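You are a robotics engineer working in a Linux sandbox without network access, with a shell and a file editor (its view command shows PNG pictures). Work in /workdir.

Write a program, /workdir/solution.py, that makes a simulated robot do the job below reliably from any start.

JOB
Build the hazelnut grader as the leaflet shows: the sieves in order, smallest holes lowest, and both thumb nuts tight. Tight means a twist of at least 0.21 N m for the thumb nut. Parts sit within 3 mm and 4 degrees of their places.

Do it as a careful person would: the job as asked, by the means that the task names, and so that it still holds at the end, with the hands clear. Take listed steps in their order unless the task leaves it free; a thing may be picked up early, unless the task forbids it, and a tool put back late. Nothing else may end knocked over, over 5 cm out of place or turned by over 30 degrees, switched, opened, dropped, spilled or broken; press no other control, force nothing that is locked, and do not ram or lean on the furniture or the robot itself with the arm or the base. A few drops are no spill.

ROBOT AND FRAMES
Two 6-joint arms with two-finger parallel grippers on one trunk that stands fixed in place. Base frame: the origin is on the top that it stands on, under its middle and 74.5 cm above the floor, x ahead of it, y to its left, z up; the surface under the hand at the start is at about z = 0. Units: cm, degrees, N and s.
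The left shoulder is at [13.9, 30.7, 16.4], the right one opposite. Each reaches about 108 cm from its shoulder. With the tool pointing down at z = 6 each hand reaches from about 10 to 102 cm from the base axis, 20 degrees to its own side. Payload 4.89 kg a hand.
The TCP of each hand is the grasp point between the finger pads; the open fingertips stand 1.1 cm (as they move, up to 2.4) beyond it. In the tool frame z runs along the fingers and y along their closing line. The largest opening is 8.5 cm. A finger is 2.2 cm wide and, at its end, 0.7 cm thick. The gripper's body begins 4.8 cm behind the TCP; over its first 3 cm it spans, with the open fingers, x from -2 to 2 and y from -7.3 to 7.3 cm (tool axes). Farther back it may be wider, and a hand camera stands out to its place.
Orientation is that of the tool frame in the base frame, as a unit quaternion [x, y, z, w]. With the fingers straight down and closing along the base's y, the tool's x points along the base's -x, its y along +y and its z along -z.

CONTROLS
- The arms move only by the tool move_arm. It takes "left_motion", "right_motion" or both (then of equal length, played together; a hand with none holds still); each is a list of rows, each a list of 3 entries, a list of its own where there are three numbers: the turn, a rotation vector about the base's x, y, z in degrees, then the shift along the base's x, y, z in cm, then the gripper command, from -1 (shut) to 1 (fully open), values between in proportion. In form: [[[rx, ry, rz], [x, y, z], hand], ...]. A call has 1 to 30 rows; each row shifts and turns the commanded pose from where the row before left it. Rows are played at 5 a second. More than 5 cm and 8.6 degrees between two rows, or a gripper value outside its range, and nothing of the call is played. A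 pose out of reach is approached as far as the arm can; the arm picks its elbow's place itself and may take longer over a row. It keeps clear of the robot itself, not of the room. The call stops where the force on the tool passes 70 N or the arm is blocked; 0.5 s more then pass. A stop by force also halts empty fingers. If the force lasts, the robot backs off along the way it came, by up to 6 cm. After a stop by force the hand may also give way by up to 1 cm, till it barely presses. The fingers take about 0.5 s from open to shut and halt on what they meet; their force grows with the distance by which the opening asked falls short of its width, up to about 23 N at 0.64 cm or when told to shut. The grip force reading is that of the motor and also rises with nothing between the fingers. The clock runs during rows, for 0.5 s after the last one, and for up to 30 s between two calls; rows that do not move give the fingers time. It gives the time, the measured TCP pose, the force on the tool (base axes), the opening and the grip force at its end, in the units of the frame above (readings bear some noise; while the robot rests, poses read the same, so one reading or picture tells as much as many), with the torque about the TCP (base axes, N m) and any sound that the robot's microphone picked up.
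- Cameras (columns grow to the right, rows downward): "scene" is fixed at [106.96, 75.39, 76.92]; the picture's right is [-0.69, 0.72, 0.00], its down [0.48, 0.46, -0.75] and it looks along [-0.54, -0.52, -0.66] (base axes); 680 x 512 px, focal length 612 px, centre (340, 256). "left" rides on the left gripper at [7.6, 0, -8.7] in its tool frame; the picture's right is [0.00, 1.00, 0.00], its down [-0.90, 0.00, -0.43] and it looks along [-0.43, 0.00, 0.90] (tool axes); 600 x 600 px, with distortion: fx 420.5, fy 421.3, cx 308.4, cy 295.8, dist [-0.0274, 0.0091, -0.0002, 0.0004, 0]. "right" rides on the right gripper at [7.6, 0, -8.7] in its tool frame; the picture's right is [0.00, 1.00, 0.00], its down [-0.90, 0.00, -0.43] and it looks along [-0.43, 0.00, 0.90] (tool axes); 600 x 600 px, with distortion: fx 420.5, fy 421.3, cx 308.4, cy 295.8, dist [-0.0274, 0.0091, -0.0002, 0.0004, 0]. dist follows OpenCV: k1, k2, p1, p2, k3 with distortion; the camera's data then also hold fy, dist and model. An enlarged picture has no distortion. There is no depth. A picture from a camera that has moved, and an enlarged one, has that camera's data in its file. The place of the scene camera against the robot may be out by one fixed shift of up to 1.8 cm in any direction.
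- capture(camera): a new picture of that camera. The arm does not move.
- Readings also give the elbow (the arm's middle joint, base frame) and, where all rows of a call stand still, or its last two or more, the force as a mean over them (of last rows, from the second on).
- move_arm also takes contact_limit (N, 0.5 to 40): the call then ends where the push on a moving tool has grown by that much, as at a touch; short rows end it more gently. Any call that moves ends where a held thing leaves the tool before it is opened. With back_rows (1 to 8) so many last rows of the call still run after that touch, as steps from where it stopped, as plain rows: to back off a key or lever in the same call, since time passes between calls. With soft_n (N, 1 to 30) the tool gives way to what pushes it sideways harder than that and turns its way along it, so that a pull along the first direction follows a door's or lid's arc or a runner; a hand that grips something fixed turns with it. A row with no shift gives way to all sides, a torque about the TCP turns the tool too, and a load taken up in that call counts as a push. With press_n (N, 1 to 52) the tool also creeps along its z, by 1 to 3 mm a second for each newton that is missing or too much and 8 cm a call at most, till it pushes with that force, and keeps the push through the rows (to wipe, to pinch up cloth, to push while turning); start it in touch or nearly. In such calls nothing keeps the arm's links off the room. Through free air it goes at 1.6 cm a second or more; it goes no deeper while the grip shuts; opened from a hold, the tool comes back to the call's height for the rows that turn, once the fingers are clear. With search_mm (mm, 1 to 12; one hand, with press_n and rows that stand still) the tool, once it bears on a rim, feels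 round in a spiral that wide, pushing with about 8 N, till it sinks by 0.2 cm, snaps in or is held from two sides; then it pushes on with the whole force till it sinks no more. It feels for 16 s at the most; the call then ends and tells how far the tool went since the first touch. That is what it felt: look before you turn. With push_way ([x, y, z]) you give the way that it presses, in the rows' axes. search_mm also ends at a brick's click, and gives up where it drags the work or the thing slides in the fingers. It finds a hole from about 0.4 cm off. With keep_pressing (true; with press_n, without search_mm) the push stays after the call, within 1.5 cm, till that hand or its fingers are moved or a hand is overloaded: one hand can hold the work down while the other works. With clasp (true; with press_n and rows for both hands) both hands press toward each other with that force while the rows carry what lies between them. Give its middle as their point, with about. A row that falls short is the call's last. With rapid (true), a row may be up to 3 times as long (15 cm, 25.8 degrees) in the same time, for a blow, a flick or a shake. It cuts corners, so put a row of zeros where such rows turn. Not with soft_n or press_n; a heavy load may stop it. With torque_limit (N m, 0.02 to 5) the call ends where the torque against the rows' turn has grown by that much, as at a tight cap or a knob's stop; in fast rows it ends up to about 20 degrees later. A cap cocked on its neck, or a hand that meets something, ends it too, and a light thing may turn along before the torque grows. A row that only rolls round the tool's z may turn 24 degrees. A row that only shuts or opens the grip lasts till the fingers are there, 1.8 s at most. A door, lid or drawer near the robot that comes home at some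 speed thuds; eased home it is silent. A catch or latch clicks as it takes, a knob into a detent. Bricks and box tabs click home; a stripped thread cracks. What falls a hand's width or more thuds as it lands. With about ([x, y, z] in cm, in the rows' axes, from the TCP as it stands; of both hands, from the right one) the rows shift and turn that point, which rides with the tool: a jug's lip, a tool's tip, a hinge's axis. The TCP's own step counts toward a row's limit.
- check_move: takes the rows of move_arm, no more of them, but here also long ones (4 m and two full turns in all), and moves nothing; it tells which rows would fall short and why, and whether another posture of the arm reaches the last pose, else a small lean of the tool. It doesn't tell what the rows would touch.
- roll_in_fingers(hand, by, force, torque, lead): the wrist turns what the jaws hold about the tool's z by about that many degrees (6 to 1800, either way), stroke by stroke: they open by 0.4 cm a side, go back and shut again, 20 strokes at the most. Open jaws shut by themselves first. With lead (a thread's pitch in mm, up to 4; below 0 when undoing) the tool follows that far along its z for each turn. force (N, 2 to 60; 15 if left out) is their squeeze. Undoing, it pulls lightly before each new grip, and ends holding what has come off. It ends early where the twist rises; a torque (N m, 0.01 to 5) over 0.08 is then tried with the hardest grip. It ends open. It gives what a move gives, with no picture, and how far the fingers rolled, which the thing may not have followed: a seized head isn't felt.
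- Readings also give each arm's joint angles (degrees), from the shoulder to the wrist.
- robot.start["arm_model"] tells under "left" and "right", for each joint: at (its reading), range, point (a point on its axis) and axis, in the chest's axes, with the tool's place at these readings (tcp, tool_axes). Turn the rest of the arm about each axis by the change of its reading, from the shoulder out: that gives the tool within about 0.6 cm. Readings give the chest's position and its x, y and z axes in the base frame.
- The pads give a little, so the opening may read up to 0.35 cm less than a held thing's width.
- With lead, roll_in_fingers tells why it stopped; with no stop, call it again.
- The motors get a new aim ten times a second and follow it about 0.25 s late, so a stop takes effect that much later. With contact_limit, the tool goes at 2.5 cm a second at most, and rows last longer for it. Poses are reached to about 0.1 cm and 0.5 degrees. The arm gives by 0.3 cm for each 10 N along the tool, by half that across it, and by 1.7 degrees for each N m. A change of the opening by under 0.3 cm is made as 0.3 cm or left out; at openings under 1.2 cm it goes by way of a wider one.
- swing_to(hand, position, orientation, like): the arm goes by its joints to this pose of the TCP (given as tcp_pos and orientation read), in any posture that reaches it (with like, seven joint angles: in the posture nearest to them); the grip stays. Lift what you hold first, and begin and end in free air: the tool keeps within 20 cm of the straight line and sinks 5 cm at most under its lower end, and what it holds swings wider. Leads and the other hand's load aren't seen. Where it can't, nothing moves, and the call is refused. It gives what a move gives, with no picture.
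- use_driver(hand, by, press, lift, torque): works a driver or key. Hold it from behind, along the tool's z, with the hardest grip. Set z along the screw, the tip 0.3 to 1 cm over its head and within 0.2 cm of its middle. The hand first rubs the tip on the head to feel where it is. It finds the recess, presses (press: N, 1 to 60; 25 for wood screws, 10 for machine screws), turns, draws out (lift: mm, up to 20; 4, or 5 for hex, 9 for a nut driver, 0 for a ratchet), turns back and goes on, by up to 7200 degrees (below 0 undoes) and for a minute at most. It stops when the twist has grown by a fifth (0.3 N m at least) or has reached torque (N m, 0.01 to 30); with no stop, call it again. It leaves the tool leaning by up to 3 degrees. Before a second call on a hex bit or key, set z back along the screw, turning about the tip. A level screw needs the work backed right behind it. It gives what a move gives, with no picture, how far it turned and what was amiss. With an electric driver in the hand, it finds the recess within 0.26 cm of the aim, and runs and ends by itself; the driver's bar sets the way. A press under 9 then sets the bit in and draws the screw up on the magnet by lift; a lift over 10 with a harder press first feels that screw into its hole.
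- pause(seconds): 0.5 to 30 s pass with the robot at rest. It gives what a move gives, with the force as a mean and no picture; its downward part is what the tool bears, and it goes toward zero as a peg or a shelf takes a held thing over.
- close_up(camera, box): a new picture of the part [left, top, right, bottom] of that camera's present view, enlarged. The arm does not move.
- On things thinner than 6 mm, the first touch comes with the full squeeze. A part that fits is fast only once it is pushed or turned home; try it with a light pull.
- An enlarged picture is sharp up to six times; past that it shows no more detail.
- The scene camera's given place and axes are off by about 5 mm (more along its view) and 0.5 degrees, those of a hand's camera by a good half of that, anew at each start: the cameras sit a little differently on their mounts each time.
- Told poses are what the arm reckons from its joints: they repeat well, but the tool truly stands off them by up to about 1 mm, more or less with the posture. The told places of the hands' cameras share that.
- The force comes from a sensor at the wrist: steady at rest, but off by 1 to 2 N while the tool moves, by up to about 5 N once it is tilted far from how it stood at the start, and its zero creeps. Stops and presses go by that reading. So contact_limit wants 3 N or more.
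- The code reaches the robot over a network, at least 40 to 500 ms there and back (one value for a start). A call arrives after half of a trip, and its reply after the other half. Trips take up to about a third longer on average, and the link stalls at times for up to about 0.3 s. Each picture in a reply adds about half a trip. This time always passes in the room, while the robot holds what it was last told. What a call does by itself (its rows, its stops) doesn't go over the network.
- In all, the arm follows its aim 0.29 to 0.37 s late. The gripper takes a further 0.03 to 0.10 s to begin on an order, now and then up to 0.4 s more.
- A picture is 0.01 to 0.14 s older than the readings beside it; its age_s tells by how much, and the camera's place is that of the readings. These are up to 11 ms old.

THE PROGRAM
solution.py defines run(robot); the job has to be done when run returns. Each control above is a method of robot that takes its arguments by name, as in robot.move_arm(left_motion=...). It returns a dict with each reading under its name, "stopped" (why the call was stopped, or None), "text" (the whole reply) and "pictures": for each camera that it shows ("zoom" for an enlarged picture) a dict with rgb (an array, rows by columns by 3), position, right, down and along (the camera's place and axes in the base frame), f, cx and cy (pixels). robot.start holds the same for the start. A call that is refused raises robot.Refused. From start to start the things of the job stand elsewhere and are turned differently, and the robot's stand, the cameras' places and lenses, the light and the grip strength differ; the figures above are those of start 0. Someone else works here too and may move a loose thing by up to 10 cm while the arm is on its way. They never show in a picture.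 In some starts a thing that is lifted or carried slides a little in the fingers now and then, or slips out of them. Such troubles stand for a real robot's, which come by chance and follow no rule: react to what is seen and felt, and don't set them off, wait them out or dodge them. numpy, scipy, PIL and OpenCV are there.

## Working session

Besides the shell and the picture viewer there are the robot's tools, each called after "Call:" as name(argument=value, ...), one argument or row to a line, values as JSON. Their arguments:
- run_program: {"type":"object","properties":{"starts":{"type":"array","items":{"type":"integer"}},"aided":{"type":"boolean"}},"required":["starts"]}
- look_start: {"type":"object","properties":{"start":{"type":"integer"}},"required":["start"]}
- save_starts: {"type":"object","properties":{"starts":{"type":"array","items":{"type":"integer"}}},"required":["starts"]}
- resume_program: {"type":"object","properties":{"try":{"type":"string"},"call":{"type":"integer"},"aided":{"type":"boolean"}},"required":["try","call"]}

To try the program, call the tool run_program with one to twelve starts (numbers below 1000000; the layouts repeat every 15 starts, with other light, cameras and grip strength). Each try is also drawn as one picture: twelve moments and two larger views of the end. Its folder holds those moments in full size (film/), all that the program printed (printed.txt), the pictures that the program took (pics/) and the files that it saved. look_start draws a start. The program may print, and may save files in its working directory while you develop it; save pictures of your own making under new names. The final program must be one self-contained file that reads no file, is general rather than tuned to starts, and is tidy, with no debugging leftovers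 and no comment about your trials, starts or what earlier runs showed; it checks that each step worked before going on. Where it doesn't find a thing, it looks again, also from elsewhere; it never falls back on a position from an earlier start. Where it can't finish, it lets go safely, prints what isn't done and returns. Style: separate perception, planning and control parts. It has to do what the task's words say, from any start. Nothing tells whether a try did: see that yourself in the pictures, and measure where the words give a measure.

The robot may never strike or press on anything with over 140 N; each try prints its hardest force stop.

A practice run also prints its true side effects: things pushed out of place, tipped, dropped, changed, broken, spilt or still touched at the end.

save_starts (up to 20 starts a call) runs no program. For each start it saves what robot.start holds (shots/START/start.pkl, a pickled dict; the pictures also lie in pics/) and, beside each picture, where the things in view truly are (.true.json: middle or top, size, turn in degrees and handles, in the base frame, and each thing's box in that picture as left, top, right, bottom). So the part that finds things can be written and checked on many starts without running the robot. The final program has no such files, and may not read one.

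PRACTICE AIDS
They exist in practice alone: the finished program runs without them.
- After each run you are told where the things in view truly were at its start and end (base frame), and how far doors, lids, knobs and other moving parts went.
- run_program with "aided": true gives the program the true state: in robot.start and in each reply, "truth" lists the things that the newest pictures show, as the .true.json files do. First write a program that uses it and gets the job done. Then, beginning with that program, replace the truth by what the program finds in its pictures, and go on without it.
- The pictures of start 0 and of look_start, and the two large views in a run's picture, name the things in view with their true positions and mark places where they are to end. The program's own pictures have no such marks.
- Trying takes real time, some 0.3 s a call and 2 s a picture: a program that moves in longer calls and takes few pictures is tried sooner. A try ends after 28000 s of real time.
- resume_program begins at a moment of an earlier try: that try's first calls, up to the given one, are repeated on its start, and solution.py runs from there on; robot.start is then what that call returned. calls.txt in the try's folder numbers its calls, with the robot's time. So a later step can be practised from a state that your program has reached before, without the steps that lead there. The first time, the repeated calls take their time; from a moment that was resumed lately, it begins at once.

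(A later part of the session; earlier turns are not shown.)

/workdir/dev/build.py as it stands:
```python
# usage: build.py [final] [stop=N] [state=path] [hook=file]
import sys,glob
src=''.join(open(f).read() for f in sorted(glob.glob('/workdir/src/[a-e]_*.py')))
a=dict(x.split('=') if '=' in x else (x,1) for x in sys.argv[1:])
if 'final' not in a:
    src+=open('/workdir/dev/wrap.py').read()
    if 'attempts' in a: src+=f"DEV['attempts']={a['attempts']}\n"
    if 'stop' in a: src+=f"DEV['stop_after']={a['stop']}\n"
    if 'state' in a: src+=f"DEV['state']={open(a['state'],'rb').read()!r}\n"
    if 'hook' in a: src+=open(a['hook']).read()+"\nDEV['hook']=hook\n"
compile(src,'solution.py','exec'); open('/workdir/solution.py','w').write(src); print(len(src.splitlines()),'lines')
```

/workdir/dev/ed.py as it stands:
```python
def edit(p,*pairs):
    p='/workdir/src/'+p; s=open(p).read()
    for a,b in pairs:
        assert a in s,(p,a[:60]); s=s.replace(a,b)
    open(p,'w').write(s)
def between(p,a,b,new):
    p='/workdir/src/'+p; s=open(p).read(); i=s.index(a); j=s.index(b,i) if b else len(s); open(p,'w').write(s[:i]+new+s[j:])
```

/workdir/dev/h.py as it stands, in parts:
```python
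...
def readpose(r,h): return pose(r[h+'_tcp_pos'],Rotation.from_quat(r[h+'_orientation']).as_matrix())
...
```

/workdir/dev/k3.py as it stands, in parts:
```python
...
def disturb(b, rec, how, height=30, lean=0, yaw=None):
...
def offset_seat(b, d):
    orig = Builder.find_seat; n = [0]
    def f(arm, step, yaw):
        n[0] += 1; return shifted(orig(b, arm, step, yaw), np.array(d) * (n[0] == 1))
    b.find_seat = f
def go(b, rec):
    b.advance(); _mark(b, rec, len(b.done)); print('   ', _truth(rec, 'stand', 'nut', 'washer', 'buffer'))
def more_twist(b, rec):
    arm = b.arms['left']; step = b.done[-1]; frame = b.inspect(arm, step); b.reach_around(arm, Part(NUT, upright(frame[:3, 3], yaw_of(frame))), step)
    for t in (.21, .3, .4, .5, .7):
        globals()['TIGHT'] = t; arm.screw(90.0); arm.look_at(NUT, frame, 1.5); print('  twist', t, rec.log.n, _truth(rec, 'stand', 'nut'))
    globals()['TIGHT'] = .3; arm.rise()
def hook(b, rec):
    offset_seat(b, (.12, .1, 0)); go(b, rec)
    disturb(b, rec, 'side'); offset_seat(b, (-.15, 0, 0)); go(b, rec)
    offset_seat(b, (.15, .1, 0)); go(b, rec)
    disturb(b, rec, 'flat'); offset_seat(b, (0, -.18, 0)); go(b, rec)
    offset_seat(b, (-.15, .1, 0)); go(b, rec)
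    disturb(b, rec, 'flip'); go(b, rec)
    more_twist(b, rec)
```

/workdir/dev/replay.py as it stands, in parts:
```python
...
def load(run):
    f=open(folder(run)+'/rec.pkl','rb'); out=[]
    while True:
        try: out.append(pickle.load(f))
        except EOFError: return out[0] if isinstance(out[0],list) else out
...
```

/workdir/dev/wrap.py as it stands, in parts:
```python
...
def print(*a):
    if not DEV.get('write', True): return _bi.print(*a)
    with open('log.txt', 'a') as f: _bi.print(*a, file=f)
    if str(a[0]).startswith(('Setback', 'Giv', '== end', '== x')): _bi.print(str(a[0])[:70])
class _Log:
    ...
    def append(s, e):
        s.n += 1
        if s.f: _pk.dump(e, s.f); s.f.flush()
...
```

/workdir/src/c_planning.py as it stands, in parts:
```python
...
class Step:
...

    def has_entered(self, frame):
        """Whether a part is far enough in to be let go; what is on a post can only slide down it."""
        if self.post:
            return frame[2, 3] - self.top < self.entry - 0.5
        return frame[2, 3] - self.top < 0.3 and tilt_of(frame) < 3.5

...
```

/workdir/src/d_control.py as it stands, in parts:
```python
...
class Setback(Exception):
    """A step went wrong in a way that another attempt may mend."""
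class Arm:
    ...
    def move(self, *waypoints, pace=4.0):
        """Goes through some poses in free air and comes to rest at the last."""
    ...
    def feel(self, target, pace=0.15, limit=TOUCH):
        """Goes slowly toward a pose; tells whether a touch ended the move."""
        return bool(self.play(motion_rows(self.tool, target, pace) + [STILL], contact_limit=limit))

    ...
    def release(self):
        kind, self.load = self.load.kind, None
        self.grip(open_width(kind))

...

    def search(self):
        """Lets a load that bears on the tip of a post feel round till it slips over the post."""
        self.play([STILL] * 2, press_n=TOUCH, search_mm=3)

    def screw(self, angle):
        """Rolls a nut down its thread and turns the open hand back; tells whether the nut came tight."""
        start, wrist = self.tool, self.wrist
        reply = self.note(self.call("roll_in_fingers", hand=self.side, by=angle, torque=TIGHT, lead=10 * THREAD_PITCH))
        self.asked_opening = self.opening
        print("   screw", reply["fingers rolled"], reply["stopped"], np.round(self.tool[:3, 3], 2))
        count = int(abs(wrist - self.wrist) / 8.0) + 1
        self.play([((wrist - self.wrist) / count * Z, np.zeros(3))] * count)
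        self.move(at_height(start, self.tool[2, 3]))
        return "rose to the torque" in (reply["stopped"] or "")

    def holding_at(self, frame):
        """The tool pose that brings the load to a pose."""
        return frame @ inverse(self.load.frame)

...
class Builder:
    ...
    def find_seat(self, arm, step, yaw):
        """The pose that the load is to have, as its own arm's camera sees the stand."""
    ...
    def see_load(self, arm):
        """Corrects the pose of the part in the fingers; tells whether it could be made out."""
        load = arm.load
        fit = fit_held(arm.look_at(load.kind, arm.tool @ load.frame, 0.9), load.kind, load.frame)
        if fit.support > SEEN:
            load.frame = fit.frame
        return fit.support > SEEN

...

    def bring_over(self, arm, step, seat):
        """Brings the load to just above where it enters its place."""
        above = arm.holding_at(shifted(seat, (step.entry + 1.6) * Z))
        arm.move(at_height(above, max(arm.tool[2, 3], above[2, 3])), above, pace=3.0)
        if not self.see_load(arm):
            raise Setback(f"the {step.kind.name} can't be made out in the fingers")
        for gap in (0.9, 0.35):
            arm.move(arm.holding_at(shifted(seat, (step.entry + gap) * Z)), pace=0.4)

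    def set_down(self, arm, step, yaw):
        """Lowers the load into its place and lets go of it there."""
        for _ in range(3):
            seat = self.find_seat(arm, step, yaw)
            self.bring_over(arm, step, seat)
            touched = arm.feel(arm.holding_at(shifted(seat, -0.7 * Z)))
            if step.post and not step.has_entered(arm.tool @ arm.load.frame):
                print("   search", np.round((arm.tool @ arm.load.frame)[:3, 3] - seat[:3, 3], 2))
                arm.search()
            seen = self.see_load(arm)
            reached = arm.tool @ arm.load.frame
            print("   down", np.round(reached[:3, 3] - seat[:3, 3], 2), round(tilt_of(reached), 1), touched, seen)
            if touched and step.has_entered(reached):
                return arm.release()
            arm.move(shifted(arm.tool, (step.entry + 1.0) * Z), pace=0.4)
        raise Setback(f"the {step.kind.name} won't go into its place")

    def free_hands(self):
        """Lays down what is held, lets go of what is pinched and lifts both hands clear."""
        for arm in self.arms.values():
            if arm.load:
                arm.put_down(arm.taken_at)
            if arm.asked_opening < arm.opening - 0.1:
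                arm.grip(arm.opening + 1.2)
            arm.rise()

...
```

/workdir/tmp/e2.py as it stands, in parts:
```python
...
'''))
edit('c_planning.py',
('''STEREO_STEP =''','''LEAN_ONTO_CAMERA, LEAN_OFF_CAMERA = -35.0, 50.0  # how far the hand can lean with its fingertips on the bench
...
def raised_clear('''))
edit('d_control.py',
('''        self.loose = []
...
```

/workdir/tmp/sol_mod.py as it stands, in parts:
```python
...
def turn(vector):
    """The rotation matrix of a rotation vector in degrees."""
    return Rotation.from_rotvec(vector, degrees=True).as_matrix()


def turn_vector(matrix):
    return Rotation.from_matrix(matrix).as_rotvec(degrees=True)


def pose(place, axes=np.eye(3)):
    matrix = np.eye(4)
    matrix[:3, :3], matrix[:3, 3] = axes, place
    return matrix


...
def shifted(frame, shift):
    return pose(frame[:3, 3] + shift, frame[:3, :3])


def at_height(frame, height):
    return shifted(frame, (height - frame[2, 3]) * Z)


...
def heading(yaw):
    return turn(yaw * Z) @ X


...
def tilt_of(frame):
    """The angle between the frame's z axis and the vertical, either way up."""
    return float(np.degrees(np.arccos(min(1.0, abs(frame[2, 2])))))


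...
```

```bash
cd /workdir; cut -c1-260 runs/017_start1/log.txt; python dev/replay.py 17_1 20 44 buffer | cut -c1-290
```

```text
   search [0.01 0.02 3.06]
   stop 33 move_arm stopped in row 2 (left hand): it sank and bears again, or is held from two sides; the comm
   down [ 0.2  -0.11  2.18] 0.6 True False
   placed [-0.58 -0.46  0.48] 0.9 0.19
Setback: the rubber buffer is not in its place.
   over [-0.75 -0.41  0.52] 3.2 0.21 0.55
   search [ 0.06 -0.01  3.46]
   stop 82 move_arm stopped in row 2 (left hand): it sank and bears again, or is held from two sides; the comm
   down [ 0.16 -0.04  2.97] 5.0 True True
   down [ 0.03 -0.04  2.29] 0.2 True True
   placed [-0.18  0.09  0.04] 0.3 0.78
== 11 call 100 t 834.4
    [('sieve ', [47.5, 15.4, 13.0], 87.0, 0), ('rubber', [16.0, -38.2, -73.6], 33.0, 90), ('washer', [62.9, 46.5, 1.7], 90.0, 0), ('rubber', [47.1, 7.7, 23.6], 81.0, 0), ('washer', [62.9, 51.0, 1.7], 90.0, 0), ('thumb ', [61.9, 31.5, 1.5], 90.0, 0)]
Traceback (most recent call last):
  File "solution.py", line 1625, in run
    if DEV['hook']: DEV['hook'](b, rec)
                    ~~~~~~~~~~~^^^^^^^^
  File "solution.py", line 1675, in hook
    disturb(b, rec, 'side'); offset_seat(b, (-.15, 0, 0)); go(b, rec)
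    ~~~~~~~^^^^^^^^^^^^^^^^
  File "solution.py", line 1644, in disturb
    step = b.to_do[0]; kind = step.kind; arm = b.arms['left']; part = b.next_part(kind); print('disturb', kind.name, how, height, lean, np.round(part.middle, 1), 'call', len(rec.log))
                                                                      ~~~~~~~~~~~^^^^^^
  File "solution.py", line 1385, in next_part
    self.survey(kind)
    ~~~~~~~~~~~^^^^^^
  File "solution.py", line 1230, in survey
    raise Setback(f"a {kind.name} is nowhere to be seen")
<run_path>.Setback: a rubber buffer is nowhere to be seen

== x call 190 t 929.1
20 move_ l 691.4 [56.39, 57.94, 3.61] yaw 0.2 tilt 0.2 w 1.79 F [1.0, 0.3, 0.2] T [-0.04, 0.13, 0.01]  [('rubber buffer', [56.4, 58.0, 1.4], 90.0, 0, [0.8, 1.9]), ('rubber buffer', [62.4, 58.0, 1.4], 90.0, 0, [0.8, 1.9])]
21 move_ l 693.6 [56.39, 57.91, 5.58] yaw 0.2 tilt 0.2 w 1.79 F [0.7, -0.5, -0.3] T [0.05, 0.08, 0.01]  [('rubber buffer', [56.4, 58.0, 3.3], 90.0, 0, [2.8, 3.9]), ('rubber buffer', [62.4, 58.0, 1.4], 90.0, 0, [0.8, 1.9])]
22 close_up l [241, 298, 370, 427] [('rubber buffer', [56.4, 58.0, 3.3], 90.0, 0, [2.8, 3.9]), ('rubber buffer', [62.4, 58.0, 1.4], 90.0, 0, [0.8, 1.9])]
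23 move_ l 700.9 [46.9, 3.02, 32.98] yaw -2.8 tilt 0.4 w 1.79 F [0.7, 0.8, -0.3] T [-0.13, 0.09, 0.01]  [('rubber buffer', [47.0, 3.0, 30.7], 87.0, 0, [30.2, 31.3]), ('rubber buffer', [62.4, 58.0, 1.4], 90.0, 0, [0.8, 1.9])]
24 move_ l 702.7 [46.9, 3.04, 32.56] yaw -2.8 tilt 0.4 w 1.79 F [0.6, 0.3, 0.2] T [-0.07, 0.07, 0.01]  [('rubber buffer', [47.0, 3.0, 30.3], 87.0, 0, [29.7, 30.9]), ('rubber buffer', [62.4, 58.0, 1.4], 90.0, 0, [0.8, 1.9])]
25 close_up l [352, 232, 472, 352] [('rubber buffer', [47.0, 3.0, 30.3], 87.0, 0, [29.7, 30.9]), ('rubber buffer', [62.4, 58.0, 1.4], 90.0, 0, [0.8, 1.9])]
26 move_ l 704.9 [47.28, 12.05, 32.62] yaw -2.8 tilt 0.4 w 1.79 F [1.0, -0.3, -0.2] T [0.03, 0.11, 0.01]  [('rubber buffer', [47.3, 12.1, 30.3], 87.0, 0, [29.8, 30.9]), ('rubber buffer', [62.4, 58.0, 1.4], 90.0, 0, [0.8, 1.9])]
27 close_up l [140, 232, 260, 352] [('rubber buffer', [47.3, 12.1, 30.3], 87.0, 0, [29.8, 30.9]), ('rubber buffer', [62.4, 58.0, 1.4], 90.0, 0, [0.8, 1.9])]
28 move_ l 707.7 [47.27, 7.66, 30.45] yaw -2.8 tilt 0.4 w 1.79 F [0.3, 0.1, 0.0] T [-0.04, 0.04, 0.02]  [('rubber buffer', [47.3, 7.7, 28.2], 87.0, 0, [27.6, 28.7]), ('rubber buffer', [62.4, 58.0, 1.4], 90.0, 0, [0.8, 1.9])]
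29 close_up l [239, 297, 368, 425] [('rubber buffer', [47.3, 7.7, 28.2], 87.0, 0, [27.6, 28.7]), ('rubber buffer', [62.4, 58.0, 1.4], 90.0, 0, [0.8, 1.9])]
30 move_ l 710.0 [47.23, 7.67, 29.68] yaw -2.8 tilt 0.4 w 1.79 F [0.8, 0.3, -0.1] T [-0.06, 0.09, 0.02]  [('rubber buffer', [47.3, 7.7, 27.4], 87.0, 0, [26.8, 28.0]), ('rubber buffer', [62.4, 58.0, 1.4], 90.0, 0, [0.8, 1.9])]
31 move_ l 711.8 [47.28, 7.72, 29.2] yaw -2.8 tilt 0.4 w 1.79 F [0.5, 0.9, 0.4] T [-0.14, 0.05, 0.02]  [('rubber buffer', [47.3, 7.7, 26.9], 87.0, 0, [26.4, 27.5]), ('rubber buffer', [62.4, 58.0, 1.4], 90.0, 0, [0.8, 1.9])]
32 move_ l 713.5 [47.28, 7.7, 28.86] yaw -2.8 tilt 0.4 w 1.79 F [0.5, 0.4, -0.1] T [-0.09, 0.05, 0.01] stopped in row 5 (left hand): the force on the tool changed  [('rubber buffer', [47.3, 7.7, 26.6], 87.0, 2, [26.0, 27.2]), ('rubber buffer', [62.4, 58.0, 1.4], 90.0, 0, [0.8, 1.9])]
33 move_ l 722.3 [47.44, 7.58, 27.97] yaw -2.8 tilt 0.6 w 1.84 F [0.6, -0.3, 1.1] T [-0.09, 0.04, 0.02] stopped in row 2 (left hand): it sank and bears again, or is [('rubber buffer', [47.6, 7.6, 26.2], 104.0, 44, [24.9, 27.5]), ('rubber buffer', [62.4, 58.0, 1.4], 90.0, 0, [0.8, 1.9])]
34 close_up l [239, 297, 368, 425] [('rubber buffer', [47.6, 7.6, 26.2], 104.0, 44, [24.9, 27.5]), ('rubber buffer', [62.4, 58.0, 1.4], 90.0, 0, [0.8, 1.9])]
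35 move_ l 724.8 [47.44, 7.58, 27.97] yaw -2.8 tilt 0.5 w 3.81 F [0.4, 0.3, 0.1] T [-0.08, 0.04, 0.02]  [('rubber buffer', [47.6, 7.6, 26.1], 103.0, 47, [24.8, 27.5]), ('rubber buffer', [62.4, 58.0, 1.4], 90.0, 0, [0.8, 1.9])]
36 move_ l 726.8 [47.43, 7.56, 33.01] yaw -2.8 tilt 0.5 w 3.81 F [0.3, 0.4, -0.8] T [-0.08, 0.03, 0.0]  [('rubber buffer', [47.6, 7.6, 26.1], 103.0, 47, [24.8, 27.5]), ('rubber buffer', [62.4, 58.0, 1.4], 90.0, 0, [0.8, 1.9])]
37 move_ l 728.4 [47.22, 3.09, 33.03] yaw -2.8 tilt 0.5 w 3.81 F [0.3, 0.5, 0.1] T [-0.09, 0.03, 0.02]  [('rubber buffer', [47.6, 7.6, 26.1], 103.0, 47, [24.8, 27.5]), ('rubber buffer', [62.4, 58.0, 1.4], 90.0, 0, [0.8, 1.9])]
38 close_up l [353, 223, 473, 343] [('rubber buffer', [47.6, 7.6, 26.1], 103.0, 47, [24.8, 27.5]), ('rubber buffer', [62.4, 58.0, 1.4], 90.0, 0, [0.8, 1.9])]
39 move_ l 730.6 [47.71, 12.05, 32.98] yaw -2.8 tilt 0.5 w 3.81 F [0.3, 0.0, 0.5] T [-0.02, 0.02, 0.02]  [('rubber buffer', [47.6, 7.6, 26.1], 103.0, 47, [24.8, 27.5]), ('rubber buffer', [62.4, 58.0, 1.4], 90.0, 0, [0.8, 1.9])]
40 close_up l [140, 222, 260, 342] [('rubber buffer', [47.6, 7.6, 26.1], 103.0, 47, [24.8, 27.5]), ('rubber buffer', [62.4, 58.0, 1.4], 90.0, 0, [0.8, 1.9])]
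41 move_ l 733.7 [47.72, 12.05, 32.97] yaw -2.8 tilt 0.5 w 8.51 F [0.2, 0.2, 0.6] T [-0.05, 0.0, 0.02]  [('rubber buffer', [47.6, 7.6, 26.1], 103.0, 47, [24.8, 27.5]), ('rubber buffer', [62.4, 58.0, 1.4], 90.0, 0, [0.8, 1.9])]
42 move_ l 736.0 [43.97, 14.99, 38.04] yaw 0.0 tilt 0.3 w 8.51 F [1.3, 0.3, -0.2] T [-0.08, 0.16, 0.0]  [('rubber buffer', [47.6, 7.6, 26.1], 103.0, 47, [24.8, 27.5]), ('rubber buffer', [62.4, 58.0, 1.4], 90.0, 0, [0.8, 1.9])]
43 capture l  [('rubber buffer', [47.6, 7.6, 26.1], 103.0, 47, [24.8, 27.5]), ('rubber buffer', [62.4, 58.0, 1.4], 90.0, 0, [0.8, 1.9])]
44 move_ l 740.3 [47.19, 3.0, 33.02] yaw 0.0 tilt 0.3 w 8.51 F [0.0, 0.6, -0.4] T [-0.1, -0.02, 0.01]  [('rubber buffer', [47.6, 7.6, 26.1], 103.0, 47, [24.8, 27.5]), ('rubber buffer', [62.4, 58.0, 1.4], 90.0, 0, [0.8, 1.9])]
```

```bash
cd /workdir; cat > dev/v5.py <<'E'
import sys; sys.path.insert(0,'/workdir/dev')
from replay import *
rows=[]
for run in ('14_18','14_21','14_23','14_24','15_0','15_2','15_3','17_1'):
    log=load(run); last={}; seq={}
    for i,(nm,k,r) in enumerate(log):
        if nm=='move_arm':
            s='left' if 'left_motion' in k else 'right'; m=k[s+'_motion']; d=np.sum([x[1] for x in m],0); sp=np.abs([x[0] for x in m]).sum()
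            if s in last:
                e=np.array(r[s+'_tcp_pos'])-last[s][s+'_tcp_pos']-d
                if r['stopped']: e[:2]=(np.array(r[s+'_tcp_pos'])-last[s][s+'_tcp_pos'])[:2]-d[:2]*((r[s+'_tcp_pos'][2]-last[s][s+'_tcp_pos'][2])/d[2] if d[2] else 0)
                rows.append((np.linalg.norm(d),sp,bool(r['stopped']),'contact_limit' in k,*e,np.linalg.norm(d[:2]),*d[:2],abs(r[s+'_tcp_pos'][2]-last[s][s+'_tcp_pos'][2])))
        for s in ('left','right'):
            if s+'_tcp_pos' in r and nm!='close_up' and nm!='capture': last[s]=r
R=np.array(rows,float)
def st(n,m): print(n,m.sum(),'rms',np.sqrt((R[m,4:7]**2).mean(0)).round(3),'med',np.median(np.abs(R[m,4:7]),0).round(3))
st('zero',R[:,0]==0)
for a,b in ((0,.3),(.3,.65),(.65,1),(1,3),(3,10),(10,99)): st(f'{a}-{b}',(R[:,0]>a)&(R[:,0]<=b)&(R[:,2]==0)&(R[:,1]==0))
for a,b in ((0,.6),(.6,1.5),(1.5,9)): st(f'stop {a}-{b}',(R[:,2]==1)&(R[:,3]==1)&(R[:,10]>a)&(R[:,10]<=b))
m=(R[:,0]>.3)&(R[:,0]<1)&(R[:,2]==0)&(R[:,1]==0)
for a in (0,1): print(np.polyfit(R[m,8+a],R[m,4+a],1), np.corrcoef(R[m,8+a],R[m,4+a])[0,1])
E
python dev/v5.py
```

```text
zero 298 rms [0.016 0.017 0.066] med [0. 0. 0.]
0-0.3 6 rms [0.03  0.043 0.022] med [0.01  0.025 0.   ]
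0.3-0.65 98 rms [0.034 0.036 0.034] med [0.02  0.021 0.024]
0.65-1 59 rms [0.039 0.034 0.042] med [0.028 0.019 0.024]
1-3 297 rms [0.034 0.032 0.038] med [0.02  0.02  0.029]
3-10 345 rms [0.031 0.03  0.034] med [0.02 0.02 0.02]
10-99 155 rms [0.039 0.039 0.042] med [0.026 0.021 0.03 ]
stop 0-0.6 12 rms [0.027 0.024 3.107] med [0.008 0.017 3.572]
stop 0.6-1.5 48 rms [0.027 0.029 1.021] med [0.016 0.018 0.731]
stop 1.5-9 26 rms [0.036 0.029 0.84 ] med [0.023 0.022 0.691]
[0.446 0.001] 0.46301688257360113
[0.465 0.005] 0.4407297546795492
```

```bash
cd /workdir; cat > dev/v5.py <<'E'
import sys; sys.path.insert(0,'/workdir/dev')
from replay import *
from sol_mod import *
for run in ('14_18','14_21','14_24','15_0','15_2'):
    log=load(run); aim={s:H.readpose(log[0][2],s) for s in ('left','right')}; E=[]; fresh={s:True for s in aim}; segs=[]; cur={s:[] for s in aim}
    for i,(nm,k,r) in enumerate(log):
        if nm=='move_arm':
            s='left' if 'left_motion' in k else 'right'; T=H.readpose(r,s)
            for sp,sh,_ in k[s+'_motion']: aim[s]=pose(aim[s][:3,3]+sh,turn(sp)@aim[s][:3,:3])
            if r['stopped']: aim[s]=T; segs.append(cur[s]); cur[s]=[]
            elif np.abs([x[1] for x in k[s+'_motion']]).sum()>0: e=[*(T[:3,3]-aim[s][:3,3]),*turn_vector(T[:3,:3]@aim[s][:3,:3].T)]; E.append(e); cur[s].append(e)
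        if nm=='roll_in_fingers': aim[k['hand']]=H.readpose(r,k['hand'])
    E=np.array(E); print(run,len(E),'mean',np.median(E,0).round(3),'sd',(1.48*np.median(np.abs(E-np.median(E,0)),0)).round(3),'max',np.abs(E).max(0).round(2))
    print('   within', np.sqrt(np.mean(np.concatenate([np.array(g)-np.mean(g,0) for g in segs if len(g)>6])**2,0)).round(3))
print(np.array(segs[2]).round(2))
E
python dev/v5.py
```

```text
14_18 242 mean [-0.02   0.01  -0.009  0.     0.     0.   ] sd [0.044 0.055 0.059 0.137 0.125 0.136] max [0.17 0.24 0.17 0.41 0.46 0.63]
   within [0.032 0.04  0.034 0.11  0.096 0.12 ]
14_21 259 mean [ 0.    0.01 -0.01  0.    0.    0.  ] sd [0.055 0.054 0.044 0.138 0.132 0.17 ] max [0.21 0.2  0.2  0.34 0.39 0.57]
   within [0.038 0.041 0.039 0.103 0.097 0.127]
14_24 248 mean [-0.024 -0.001  0.01   0.     0.    -0.   ] sd [0.054 0.045 0.044 0.107 0.168 0.169] max [0.25 0.15 0.15 0.37 0.46 0.49]
   within [0.039 0.035 0.033 0.116 0.1   0.106]
15_0 114 mean [-0.009 -0.02  -0.017  0.     0.     0.   ] sd [0.056 0.042 0.062 0.163 0.154 0.123] max [0.16 0.14 0.17 0.52 0.61 0.34]
   within [0.039 0.035 0.036 0.123 0.115 0.089]
15_2 75 mean [-0.004 -0.004  0.01  -0.    -0.062  0.006] sd [0.045 0.074 0.041 0.169 0.165 0.179] max [0.17 0.2  0.1  0.81 0.58 0.36]
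   within [0.039 0.039 0.036 0.146 0.127 0.111]
[[-0.05  0.02 -0.01  0.    0.    0.  ]
 [-0.04  0.03  0.01  0.    0.    0.  ]
 [-0.05 -0.04 -0.05  0.23 -0.11 -0.23]
 [-0.06 -0.05 -0.04 -0.11 -0.11 -0.11]
 [-0.04 -0.09  0.05 -0.11 -0.11 -0.11]
 [-0.1  -0.07 -0.01 -0.11 -0.11 -0.11]
 [-0.04 -0.08  0.01 -0.11 -0.11 -0.11]
 [-0.03 -0.06 -0.   -0.11 -0.11 -0.11]
 [-0.01  0.04  0.04 -0.12  0.08  0.13]
 [ 0.01  0.   -0.01 -0.12  0.08  0.13]
 [-0.04  0.04  0.03 -0.12  0.08  0.13]
 [-0.02  0.02  0.05 -0.12  0.08  0.13]
 [-0.01  0.02  0.03 -0.01 -0.04 -0.05]]
```

```bash
cd /workdir; cat > tmp/p.py <<'E'
import sys; sys.path.insert(0,'/workdir/dev')
from ed import *
between('d_control.py','    def search(self):','    def screw','')
between('d_control.py','    def bring_over(','    def free_hands','''    def bring_over(self, arm, step, seat):
        """Brings the load to a little above where it enters its place, and looks how it sits in the fingers."""
        above = arm.holding_at(shifted(seat, (step.entry + 1.6) * Z))
        arm.move(at_height(above, max(arm.tool[2, 3], above[2, 3])), above, pace=3.0)
        if not self.see_load(arm):
            raise Setback(f"the {step.kind.name} can't be made out in the fingers")
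        arm.move(arm.holding_at(shifted(seat, (step.entry + 0.9) * Z)), pace=0.4)

    def insert(self, arm, step, seat):
        """Feels for the way in at one aim after another; tells whether the load is in far enough to be let go."""
        for aim in step.aims(seat):
            arm.move(arm.holding_at(shifted(aim, (step.entry + 0.35) * Z)), pace=0.4)
            touched = arm.feel(arm.holding_at(shifted(aim, -0.7 * Z)), 0.1 if step.post else 0.15)
            seen = self.see_load(arm)
            reached = arm.tool @ arm.load.frame
            short = reached[2, 3] - step.top
            print("   down", np.round(reached[:3, 3] - seat[:3, 3], 2), round(tilt_of(reached), 1), touched, seen)
            if touched and step.has_entered(reached) and (seen or short < 0.5):
                return True
            arm.move(shifted(arm.tool, (max(step.entry - short, 0.0) + (0.7 if seen else 1.5)) * Z), pace=0.4)
            if not seen:
                break
        return False

    def set_down(self, arm, step, yaw):
        """Lowers the load into its place and lets go of it there."""
        for _ in range(3):
            seat = self.find_seat(arm, step, yaw)
            self.bring_over(arm, step, seat)
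            if self.insert(arm, step, seat):
                return arm.release()
        raise Setback(f"the {step.kind.name} won't go into its place")

''')
edit('c_planning.py',('''    def has_entered(self, frame):''','''    def aims(self, seat):
        """Where to try a part's way in. The play on a post is as small as the arm's error, so it may take several."""
        ring = [0.07 * heading(bearing) for bearing in (0, 180, 60, 240, 120, 300)]
        return [shifted(seat, shift) for shift in [np.zeros(3)] * 2 + ring] if self.post else [seat]

    def has_entered(self, frame):'''),
('''            return frame[2, 3] - self.top < self.entry - 0.5
''','''            return frame[2, 3] - self.top < self.entry - 0.55 and tilt_of(frame) < 10.0
'''))
E
python tmp/p.py; python - <<'E'
s=open('/workdir/dev/k3.py').read()
s=s[:s.index('def hook')]+'''def hook(b, rec):
    go(b, rec)
    disturb(b, rec, 'side'); offset_seat(b, (-.08, 0, 0)); go(b, rec)
    offset_seat(b, (.1, .05, 0)); go(b, rec)
    disturb(b, rec, 'flat'); offset_seat(b, (0, 0, 0)); go(b, rec)
    offset_seat(b, (-.1, .05, 0)); go(b, rec)
    disturb(b, rec, 'flip'); offset_seat(b, (0, 0, 0)); go(b, rec)
    more_twist(b, rec)
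'''
open('/workdir/dev/k3.py','w').write(s)
E
python dev/build.py attempts=3 state=tmp/state_308.pkl hook=dev/k3.py
```

```text
1690 lines
```

Call:
resume_program(
  try="008_start1",
  call=308,
  aided=true,
)

```text
start 1: the program ran to its end; ended at 1120 s after 230 calls; force stops 0; side effects: gr washer1 is still touched; picture: runs/018_start1/film.png
truly, at the start (base frame, cm): sieve stand middle [47.5, 15.4, 13.0], turned 87.0 degrees; catch pan middle [60.5, -4.2, 2.3], turned 89.0 degrees; sieve middle [38.5, -3.7, 2.3], turned 89.0 degrees; sieve middle [50.9, 33.5, 2.3], turned 90.0 degrees; sieve middle [59.9, -26.2, 2.3], turned 89.0 degrees; sieve middle [37.9, 47.0, 2.3], turned 90.0 degrees; sieve middle [37.9, -25.7, 2.3], turned 89.0 degrees; sieve middle [49.2, -15.0, 2.3], turned 89.0 degrees; sieve middle [50.9, 47.0, 2.3], turned 90.0 degrees; sieve lid middle [37.9, 33.5, 2.2], turned 90.0 degrees; clamp bar middle [42.9, 58.0, 1.3], turned -180.0 degrees; rubber buffer middle [56.4, 58.0, 1.4], turned 90.0 degrees; washer middle [62.9, 46.5, 1.7], turned 90.0 degrees; rubber buffer middle [62.4, 58.0, 1.4], turned 90.0 degrees; washer middle [62.9, 51.0, 1.7], turned 90.0 degrees; thumb nut middle [61.9, 31.5, 1.5], turned 90.0 degrees
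truly, at the end (base frame, cm): sieve stand middle [47.5, 15.4, 13.0], turned 87.0 degrees; catch pan middle [47.5, 15.4, 3.1], turned 160.0 degrees; sieve middle [47.4, 15.4, 5.3], turned 87.0 degrees; sieve middle [47.5, 15.4, 7.5], turned 87.0 degrees; sieve middle [47.5, 15.4, 9.7], turned 87.0 degrees; sieve middle [47.5, 15.4, 11.9], turned 87.0 degrees; sieve middle [47.4, 15.3, 14.1], turned 95.0 degrees; sieve middle [47.4, 15.4, 16.3], turned 82.0 degrees; sieve middle [47.4, 15.4, 18.5], turned 88.0 degrees; sieve lid middle [47.4, 15.4, 20.6], turned 102.0 degrees; clamp bar middle [47.5, 15.3, 22.6], turned -93.0 degrees; rubber buffer middle [47.2, 7.6, 23.6], turned 81.0 degrees; rubber buffer middle [47.9, 23.2, 23.6], turned 154.0 degrees; washer middle [50.9, 50.7, 0.9], turned 90.0 degrees; thumb nut middle [61.9, 31.5, 1.5], turned 90.0 degrees; thumb nut middle [61.9, 38.5, 1.5], turned 90.0 degrees
Setback: the fingers missed the washer.
Setback: the left arm fell short: stopped in row 3 (left hand): the he
== x call 230 t 1119.6
```

```bash
cd /workdir && cut -c1-260 runs/018_start1/log.txt | tail -80
```

```text
   down [ 0.06 -0.02  0.  ] 0.2 True True
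   placed [0.09 0.   0.01] 0.2 0.83
== 11 call 40 t 728.6
    [('sieve ', [47.5, 15.4, 13.0], 87.0, 0), ('rubber', [47.2, 7.6, 23.6], 81.0, 0), ('washer', [62.9, 46.5, 1.7], 90.0, 0), ('rubber', [62.4, 58.0, 1.4], 90.0, 0), ('washer', [62.9, 51.0, 1.7], 90.0, 0), ('thumb ', [61.9, 31.5, 1.5], 90.0, 0)]
disturb rubber buffer side 30 0 [62.4 58.   1.4] call 42
   lies [('rubber', [47.2, 7.6, 23.6], 81.0, 0), ('rubber', [49.9, 46.2, 1.7], 177.0, 90)]
   tip [49.9 46.1  1.8] [0.1 1.  0. ] [(array([49.9, 46.1,  3.7]), 87, 0, 1.3), (array([39., 47.,  3.]), 0, 50, 1.5)]
   down [-0.07 -0.    1.77] 0.5 True True
   placed [-0.04 -0.03 -0.01] 0.1 0.81
== 12 call 119 t 901.4
    [('sieve ', [47.5, 15.4, 13.0], 87.0, 0), ('rubber', [47.2, 7.6, 23.6], 81.0, 0), ('washer', [62.9, 46.5, 1.7], 90.0, 0), ('rubber', [47.9, 23.2, 23.6], 154.0, 180), ('washer', [62.9, 51.0, 1.7], 90.0, 0), ('thumb ', [61.9, 31.5, 1.5], 90.0, 0)]
   down [-0.08 -0.01  0.43] 0.3 True True
   placed [ 0.02  0.04 -0.03] 1.1 0.69
== 13 call 150 t 956.1
    [('sieve ', [47.5, 15.4, 13.0], 87.0, 0), ('rubber', [47.2, 7.6, 23.6], 81.0, 0), ('washer', [47.1, 7.7, 24.2], 87.0, 0), ('rubber', [47.9, 23.2, 23.6], 154.0, 180), ('washer', [62.9, 51.0, 1.7], 90.0, 0), ('thumb ', [61.9, 31.5, 1.5], 90.0, 0)]
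disturb washer flat 30 0 [63.  51.   1.2] call 152
   lies [('washer', [47.1, 7.7, 24.2], 87.0, 0), ('washer', [50.9, 50.8, 0.9], 90.0, 0)]
Setback: the fingers missed the washer.
   stop 188 move_arm stopped in row 3 (left hand): the held thing left the tool; the commanded pose is now the 
Setback: the left arm fell short: stopped in row 3 (left hand): the held thing left the tool; the commanded pose is now the measured one.
   over [-0.51 -0.26  0.75] 1.3 0.2 0.55
py", line 1554, in advance
    self.retry(lambda resumed: self.do_step(self.to_do[0], resumed))
    ~~~~~~~~~~^^^^^^^^^^^^^^^^^^^^^^^^^^^^^^^^^^^^^^^^^^^^^^^^^^^^^^
  File "solution.py", line 1540, in retry
    return action(attempt > 0)
  File "solution.py", line 1554, in <lambda>
    self.retry(lambda resumed: self.do_step(self.to_do[0], resumed))
                               ~~~~~~~~~~~~^^^^^^^^^^^^^^^^^^^^^^^^
  File "solution.py", line 1527, in do_step
    arm, frame = self.install(step, self.next_part(step.kind))
                 ~~~~~~~~~~~~^^^^^^^^^^^^^^^^^^^^^^^^^^^^^^^^^
  File "solution.py", line 1510, in install
    self.set_down(arm, step, self.take(arm, part, step))
                             ~~~~~~~~~^^^^^^^^^^^^^^^^^
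  File "solution.py", line 1425, in take
    raise Setback(f"the fingers missed the {part.kind.name}")
<run_path>.Setback: the fingers missed the washer

== x call 230 t 1119.6
```

```bash
cd /workdir && wc -l src/*.py && cat src/a_head.py
```

```text
  335 src/a_head.py
  459 src/b_perception.py
  219 src/c_planning.py
  562 src/d_control.py
 1575 total
"""Builds the hazelnut grader: pan, sieves by hole size, lid, bar, buffers, washers, thumb nuts.

Lengths are in cm, angles in degrees, forces in N. Poses are 4x4 matrices in the base frame.
The file has four parts: geometry, perception, planning and control.
"""
import itertools
from dataclasses import dataclass, replace
from typing import Callable

import cv2
import numpy as np
from scipy.optimize import least_squares
from scipy.spatial.transform import Rotation

# ======================================================================================
# Geometry: poses, the gripper and the parts of the kit
# ======================================================================================

X, Y, Z = np.eye(3)
DOWN = np.diag([-1.0, 1.0, -1.0])  # the tool's axes with the fingers down and no yaw
FULL_OPENING = 8.5

BENCH, MAT, WASHER_REST, STAND_PLATE = 0.0, 0.8, 1.6, 1.6  # heights that parts lie on
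RING_TOP = 2.3
SIEVE_PITCH = 2.2  # what each sieve adds to the stack
SIEVE_FLOOR = 1.87  # depth of the perforated plate under the rim
POST_OFFSET, POST_RADIUS, POST_SHOULDER, POST_TIP = 7.8, 0.64, 22.1, 26.1
THREAD_PITCH = 0.125
SIEVE_COUNT = 7
WORK_AREA = np.array([[20.0, -50.0], [78.0, 80.0]])  # where parts are looked for


def turn(vector):
    """The rotation matrix of a rotation vector in degrees."""
    return Rotation.from_rotvec(vector, degrees=True).as_matrix()


def turn_vector(matrix):
    return Rotation.from_matrix(matrix).as_rotvec(degrees=True)


def pose(place, axes=np.eye(3)):
    matrix = np.eye(4)
    matrix[:3, :3], matrix[:3, 3] = axes, place
    return matrix


def upright(place, yaw=0.0):
    return pose(place, turn(yaw * Z))


def tool_down(place, yaw=0.0):
    return pose(place, turn(yaw * Z) @ DOWN)


def shifted(frame, shift):
    return pose(frame[:3, 3] + shift, frame[:3, :3])


def at_height(frame, height):
    return shifted(frame, (height - frame[2, 3]) * Z)


def inverse(frame):
    return np.linalg.inv(frame)


def transform(frame, points):
    return np.asarray(points) @ frame[:3, :3].T + frame[:3, 3]


def heading(yaw):
    return turn(yaw * Z) @ X


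def wrapped(angle, period=360.0):
    return (angle + period / 2) % period - period / 2


def yaw_of(frame):
    return float(np.degrees(np.arctan2(frame[1, 0], frame[0, 0])))


def tilt_of(frame):
    """The angle between the frame's z axis and the vertical, either way up."""
    return float(np.degrees(np.arccos(min(1.0, abs(frame[2, 2])))))


def swing(source, target):
    """The smallest rotation that takes one unit vector to another."""
    axis = np.cross(source, target)
    sine = np.linalg.norm(axis)
    if sine < 1e-9:
        return np.eye(3)
    return turn(axis / sine * np.degrees(np.arctan2(sine, source @ target)))


def plan_distance(first, second):
    return float(np.linalg.norm(first[:2, 3] - second[:2, 3]))


def fingertip(opening):
    """How far the fingertips stand beyond the TCP; the fingers swing on links."""
    return float(np.sqrt(5.7 ** 2 - (opening / 2 - 0.6) ** 2) - 3.3)


# An edge is an array of rows [point, tangent] in a part's own frame, whose origin is the middle
# of the part's top. An outline gives the edges that can be seen from an eye in that frame.

def circle(radius, height, count, centre=0.0, flute=0.0):
    """An anticlockwise circle about a point of the x axis; flute gives it twelve waves."""
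    angle = (np.arange(count) + 0.5) * 2 * np.pi / count
    outward = np.column_stack([np.cos(angle), np.sin(angle), 0 * angle])
    points = radius * (1 + flute * np.cos(12 * angle))[:, None] * outward + centre * X + height * Z
    tangents = np.cross(Z, outward) - (12 * flute * np.sin(12 * angle))[:, None] * outward
    return np.stack([points, tangents], axis=1)


def line(start, end, count):
    start, end = np.array(start, float), np.array(end, float)
    points = start + ((np.arange(count) + 0.5) / count)[:, None] * (end - start)
    return np.stack([points, np.tile((end - start) / np.linalg.norm(end - start), (count, 1))], axis=1)


def rectangle(length, width, height, spacing):
    corners = [np.array([a * length / 2, b * width / 2, height]) for a, b in ((1, 1), (-1, 1), (-1, -1), (1, -1))]
    return np.concatenate([line(a, b, int(np.linalg.norm(b - a) / spacing))
                           for a, b in zip(corners, corners[1:] + corners[:1])])


def wall_in_view(edge, eye):
    return np.sum(np.cross(edge[:, 1], Z) * (eye - edge[:, 0]), axis=1) > 0


def near_side(edge, eye):
    return edge[wall_in_view(edge, eye)]


def far_side(edge, eye):
    return edge[~wall_in_view(edge, eye)]


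def sight_radius(edge, eye, height, centre=0.0):
    """How far from a vertical axis the lines of sight to an edge pass a given height."""
    points = edge[:, 0]
    crossing = points + (eye - points) * ((height - points[:, 2]) / (eye[2] - points[:, 2]))[:, None]
    return np.hypot(crossing[:, 0] - centre, crossing[:, 1])


def seen_through(edge, eye, radius, centre=0.0):
    return edge[sight_radius(edge, eye, 0.0, centre) < radius]


def seen_past(edge, eye, radius, low, high):
    """The part of an edge that a column on the z axis leaves in view."""
    hidden = np.zeros(len(edge), bool)
    for height in np.linspace(low, high, 16):
        hidden |= (edge[:, 0, 2] <= height) & (sight_radius(edge, eye, height) < radius)
    return edge[~hidden]


def seen_round(edge, eye, sections, bore):
    """The part of an edge that a bored solid leaves in view; its sections are rows of radius, top and bottom."""
    sight = (eye - edge[:, 0]) / np.linalg.norm(eye - edge[:, 0], axis=1, keepdims=True)
    points = edge[:, None, 0] + np.arange(0.1, 3, 0.1)[:, None] * sight[:, None]
    radius, height = np.hypot(points[..., 0], points[..., 1]), points[..., 2]
    inside = np.any([(radius < outer - 0.05) & (height < top - 0.03) & (height > bottom + 0.03)
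                     for outer, top, bottom in sections], axis=0) & (radius > bore + 0.05)
    return edge[~inside.any(axis=1)]


def silhouette(points, eye, count):
    """The edge round a convex body, in even steps as an eye sees it."""
    local = (points - eye) @ swing(Z, eye / np.linalg.norm(eye))
    flat = local[:, :2] / local[:, 2:]
    loop = cv2.convexHull(flat.astype(np.float32), returnPoints=False)[:, 0]
    loop = np.append(loop, loop[0])
    lengths = np.append(0, np.cumsum(np.linalg.norm(np.diff(flat[loop], axis=0), axis=1)))
    stops = np.column_stack([np.interp(np.linspace(0, lengths[-1], count + 1), lengths, each) for each in points[loop].T])
    steps = np.diff(stops, axis=0)
    return np.stack([stops[:-1] + steps / 2, steps / np.linalg.norm(steps, axis=1, keepdims=True)], axis=1)


def flanks(radius, low, high, count, eye, centre=0.0):
    """The two straight sides of a vertical cylinder's silhouette."""
    toward = np.array([eye[0] - centre, eye[1], 0.0])
    distance = max(np.linalg.norm(toward), radius * 1.01)
    feet = [centre * X + turn(side * np.degrees(np.arccos(radius / distance)) * Z) @ toward * radius / distance
            for side in (-1, 1)]
    return np.concatenate([line(foot + low * Z, foot + high * Z, count) for foot in feet])


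def narrowed(outline, across, share):
    """An outline that is squeezed to a share of its width along one direction."""
    squeeze = np.eye(3) - (1 - share) * np.outer(across, across)
    return lambda eye: [edge @ squeeze for edge in outline(eye)]


def pan_outline(eye):
    return [circle(4.99, 0, 120), circle(4.75, 0, 100), near_side(circle(4.99, -SIEVE_PITCH, 120), eye)]


def sieve_outline(eye):
    return pan_outline(eye) + [seen_through(circle(4.32, -SIEVE_FLOOR, 120), eye, 4.7)]


def lid_outline(eye):
    return [seen_past(circle(4.95, -1.72, 140), eye, 1.3, -1.7, 0), far_side(circle(1.2, -0.15, 60), eye),
            near_side(circle(1.2, -1.72, 60), eye), flanks(1.2, -1.6, -0.2, 8, eye)]


def bar_outline(eye):
    edges = [rectangle(18.4, 2.2, 0, 0.25), near_side(rectangle(18.4, 2.2, -1.0, 0.5), eye)]
    for centre in (-POST_OFFSET, POST_OFFSET):
        edges += [circle(0.49, 0, 36, centre), seen_through(circle(0.49, -1.0, 24, centre), eye, 0.45, centre)]
    return edges


def washer_outline(eye):
    return [circle(0.8, 0, 80), circle(0.434, 0, 60), near_side(circle(0.8, -0.17, 40), eye),
            seen_through(circle(0.434, -0.17, 30), eye, 0.39)]


def washer_rest_outline(eye):
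    """The narrow block that a washer lies on, in the washer's frame."""
    return [seen_past(rectangle(3.6, 0.8, -0.2, 0.1), eye, 0.9, -0.2, 0)]


def buffer_outline(eye):
    """Black rubber shows little but its silhouette. This outline holds from any side."""
    rims = [circle(radius, height, 60) for radius, height in ((0.925, 0.0), (1.0, -0.075), (1.0, -1.025), (0.925, -1.1))]
    bores = [circle(0.454, height, 18) for height, side in ((0.0, 1), (-1.1, -1))
             if side * (eye[2] - height) > 0.3 * np.linalg.norm(eye)]
    return [silhouette(np.concatenate(rims)[:, 0], eye, 110)] + bores


def nut_outline(eye):
    """A fluted disc with chamfers, on a hub. This outline holds from any side."""
    edges = [circle(radius, height, count, flute=0.022) for radius, height, count in
             ((1.403, -0.075, 120), (1.325, 0.0, 48), (0.435, 0.0, 48), (1.403, -0.925, 96), (1.325, -1.0, 48))]
    edges += [circle(0.78, -1.0, 40), circle(0.78, -1.33, 60), circle(0.435, -1.4, 36),
              flanks(1.403, -0.9, -0.1, 12, eye), flanks(0.78, -1.3, -1.05, 4, eye)]
    return [seen_round(np.concatenate(edges), eye, [(1.403, 0.0, -1.0), (0.78, 0.0, -1.4)], 0.435)]


def post_outline(eye, covered_to=POST_SHOULDER):
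    """A post's threaded end, about the middle of its tip, above whatever is already on it."""
    return [circle(0.3, 0, 32), far_side(circle(0.395, -0.19, 32), eye),
            flanks(0.395, covered_to + 0.1 - POST_TIP, -0.25, 24, eye)]


def stand_outline(eye, stack_top=0.0):
    """The stand about the middle of its foot, with a stack of the given height on it."""
    edges = [rectangle(20.0, 12.7, STAND_PLATE - 0.1, 0.7)]
    for centre in (-POST_OFFSET, POST_OFFSET):
        edges += [flanks(POST_RADIUS, 3.0, POST_SHOULDER - 0.2, 30, eye, centre),
                  flanks(0.395, POST_SHOULDER + 0.3, POST_TIP - 0.25, 12, eye, centre),
                  circle(0.3, POST_TIP, 8, centre)]
    if stack_top > RING_TOP:
        return [seen_past(edge, eye, 5.2, RING_TOP, stack_top) for edge in edges]
    return edges + [circle(5.42, RING_TOP, 80), circle(4.7, RING_TOP, 80)]


@dataclass(frozen=True)
class Kind:
    """What is known of one kind of part."""
    name: str
    outline: Callable
    height: float
    radius: float
    grip_width: float = 0.0  # the opening when it is held
    grip_depth: float = 0.0  # how far the fingertips reach under its top
    period: float = 0.0  # the yaw after which its outline repeats; 0 if it is round
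    spigot: float = 0.0  # how deep it nests in the part below
    rest: float = MAT  # the height that it is laid out at
    grip_to: float = 0.0  # the opening that is asked for; rubber must stay round

    @property
    def small(self):
        return self.radius < 2

    @property
    def overhang(self):
        """How far the fingertips reach under its foot."""
        return max(0.0, self.grip_depth - self.height)

    def is_held(self, opening):
        return max(0.5 * self.grip_width, self.grip_to + 0.1, self.grip_width - 0.45) < opening < self.grip_width + 0.25

    def hull(self):
        """Points that span the part."""
        points = np.concatenate(self.outline(1000 * Z))[:, 0]
        return np.vstack([points, points * [1, 1, 0] - self.height * Z])


STAND = Kind("stand", stand_outline, 0.0, 10.0, period=180.0, rest=BENCH)
PAN = Kind("catch pan", pan_outline, 2.9, 5.0, 0.4, 1.4, spigot=0.7)
SIEVE = Kind("sieve", sieve_outline, 2.9, 5.0, 0.4, 1.4, spigot=0.7)
LID = Kind("lid", lid_outline, 2.7, 5.0, 2.4, 1.4, spigot=0.7)
BAR = Kind("clamp bar", bar_outline, 1.0, 9.3, 2.2, 0.75, period=180.0)
BUFFER = Kind("rubber buffer", buffer_outline, 1.1, 1.0, 2.0, 0.85, grip_to=1.55)
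WASHER = Kind("washer", washer_outline, 0.17, 0.8, 1.6, 0.55, rest=WASHER_REST)
REST = Kind("washer rest", washer_rest_outline, 0.8, 1.8)
NUT = Kind("thumb nut", nut_outline, 1.4, 1.4, 2.8, 1.05, period=30.0)
GROUPS = ((SIEVE, PAN, LID), (BAR,), (BUFFER, WASHER, NUT))  # kinds that are looked for together


@dataclass(eq=False)
class Part:
    kind: Kind
    frame: np.ndarray
    support: float = 1.0
    holes: float = 0.0  # a sieve's hole diameter

    @property
    def fallen(self):
        return self.frame[2, 2] < 0.7

    @property
    def span(self):
        return transform(self.frame, self.kind.hull())

    @property
    def foot(self):
        """The height of what it lies on."""
        return float(self.span[:, 2].min())

    @property
    def on_rest(self):
        return self.kind is WASHER and abs(self.foot - WASHER_REST) < 0.4

    @property
    def middle(self):
        """The middle of what the fingers hold of a small part."""
        return transform(self.frame, -0.5 * Z)
```

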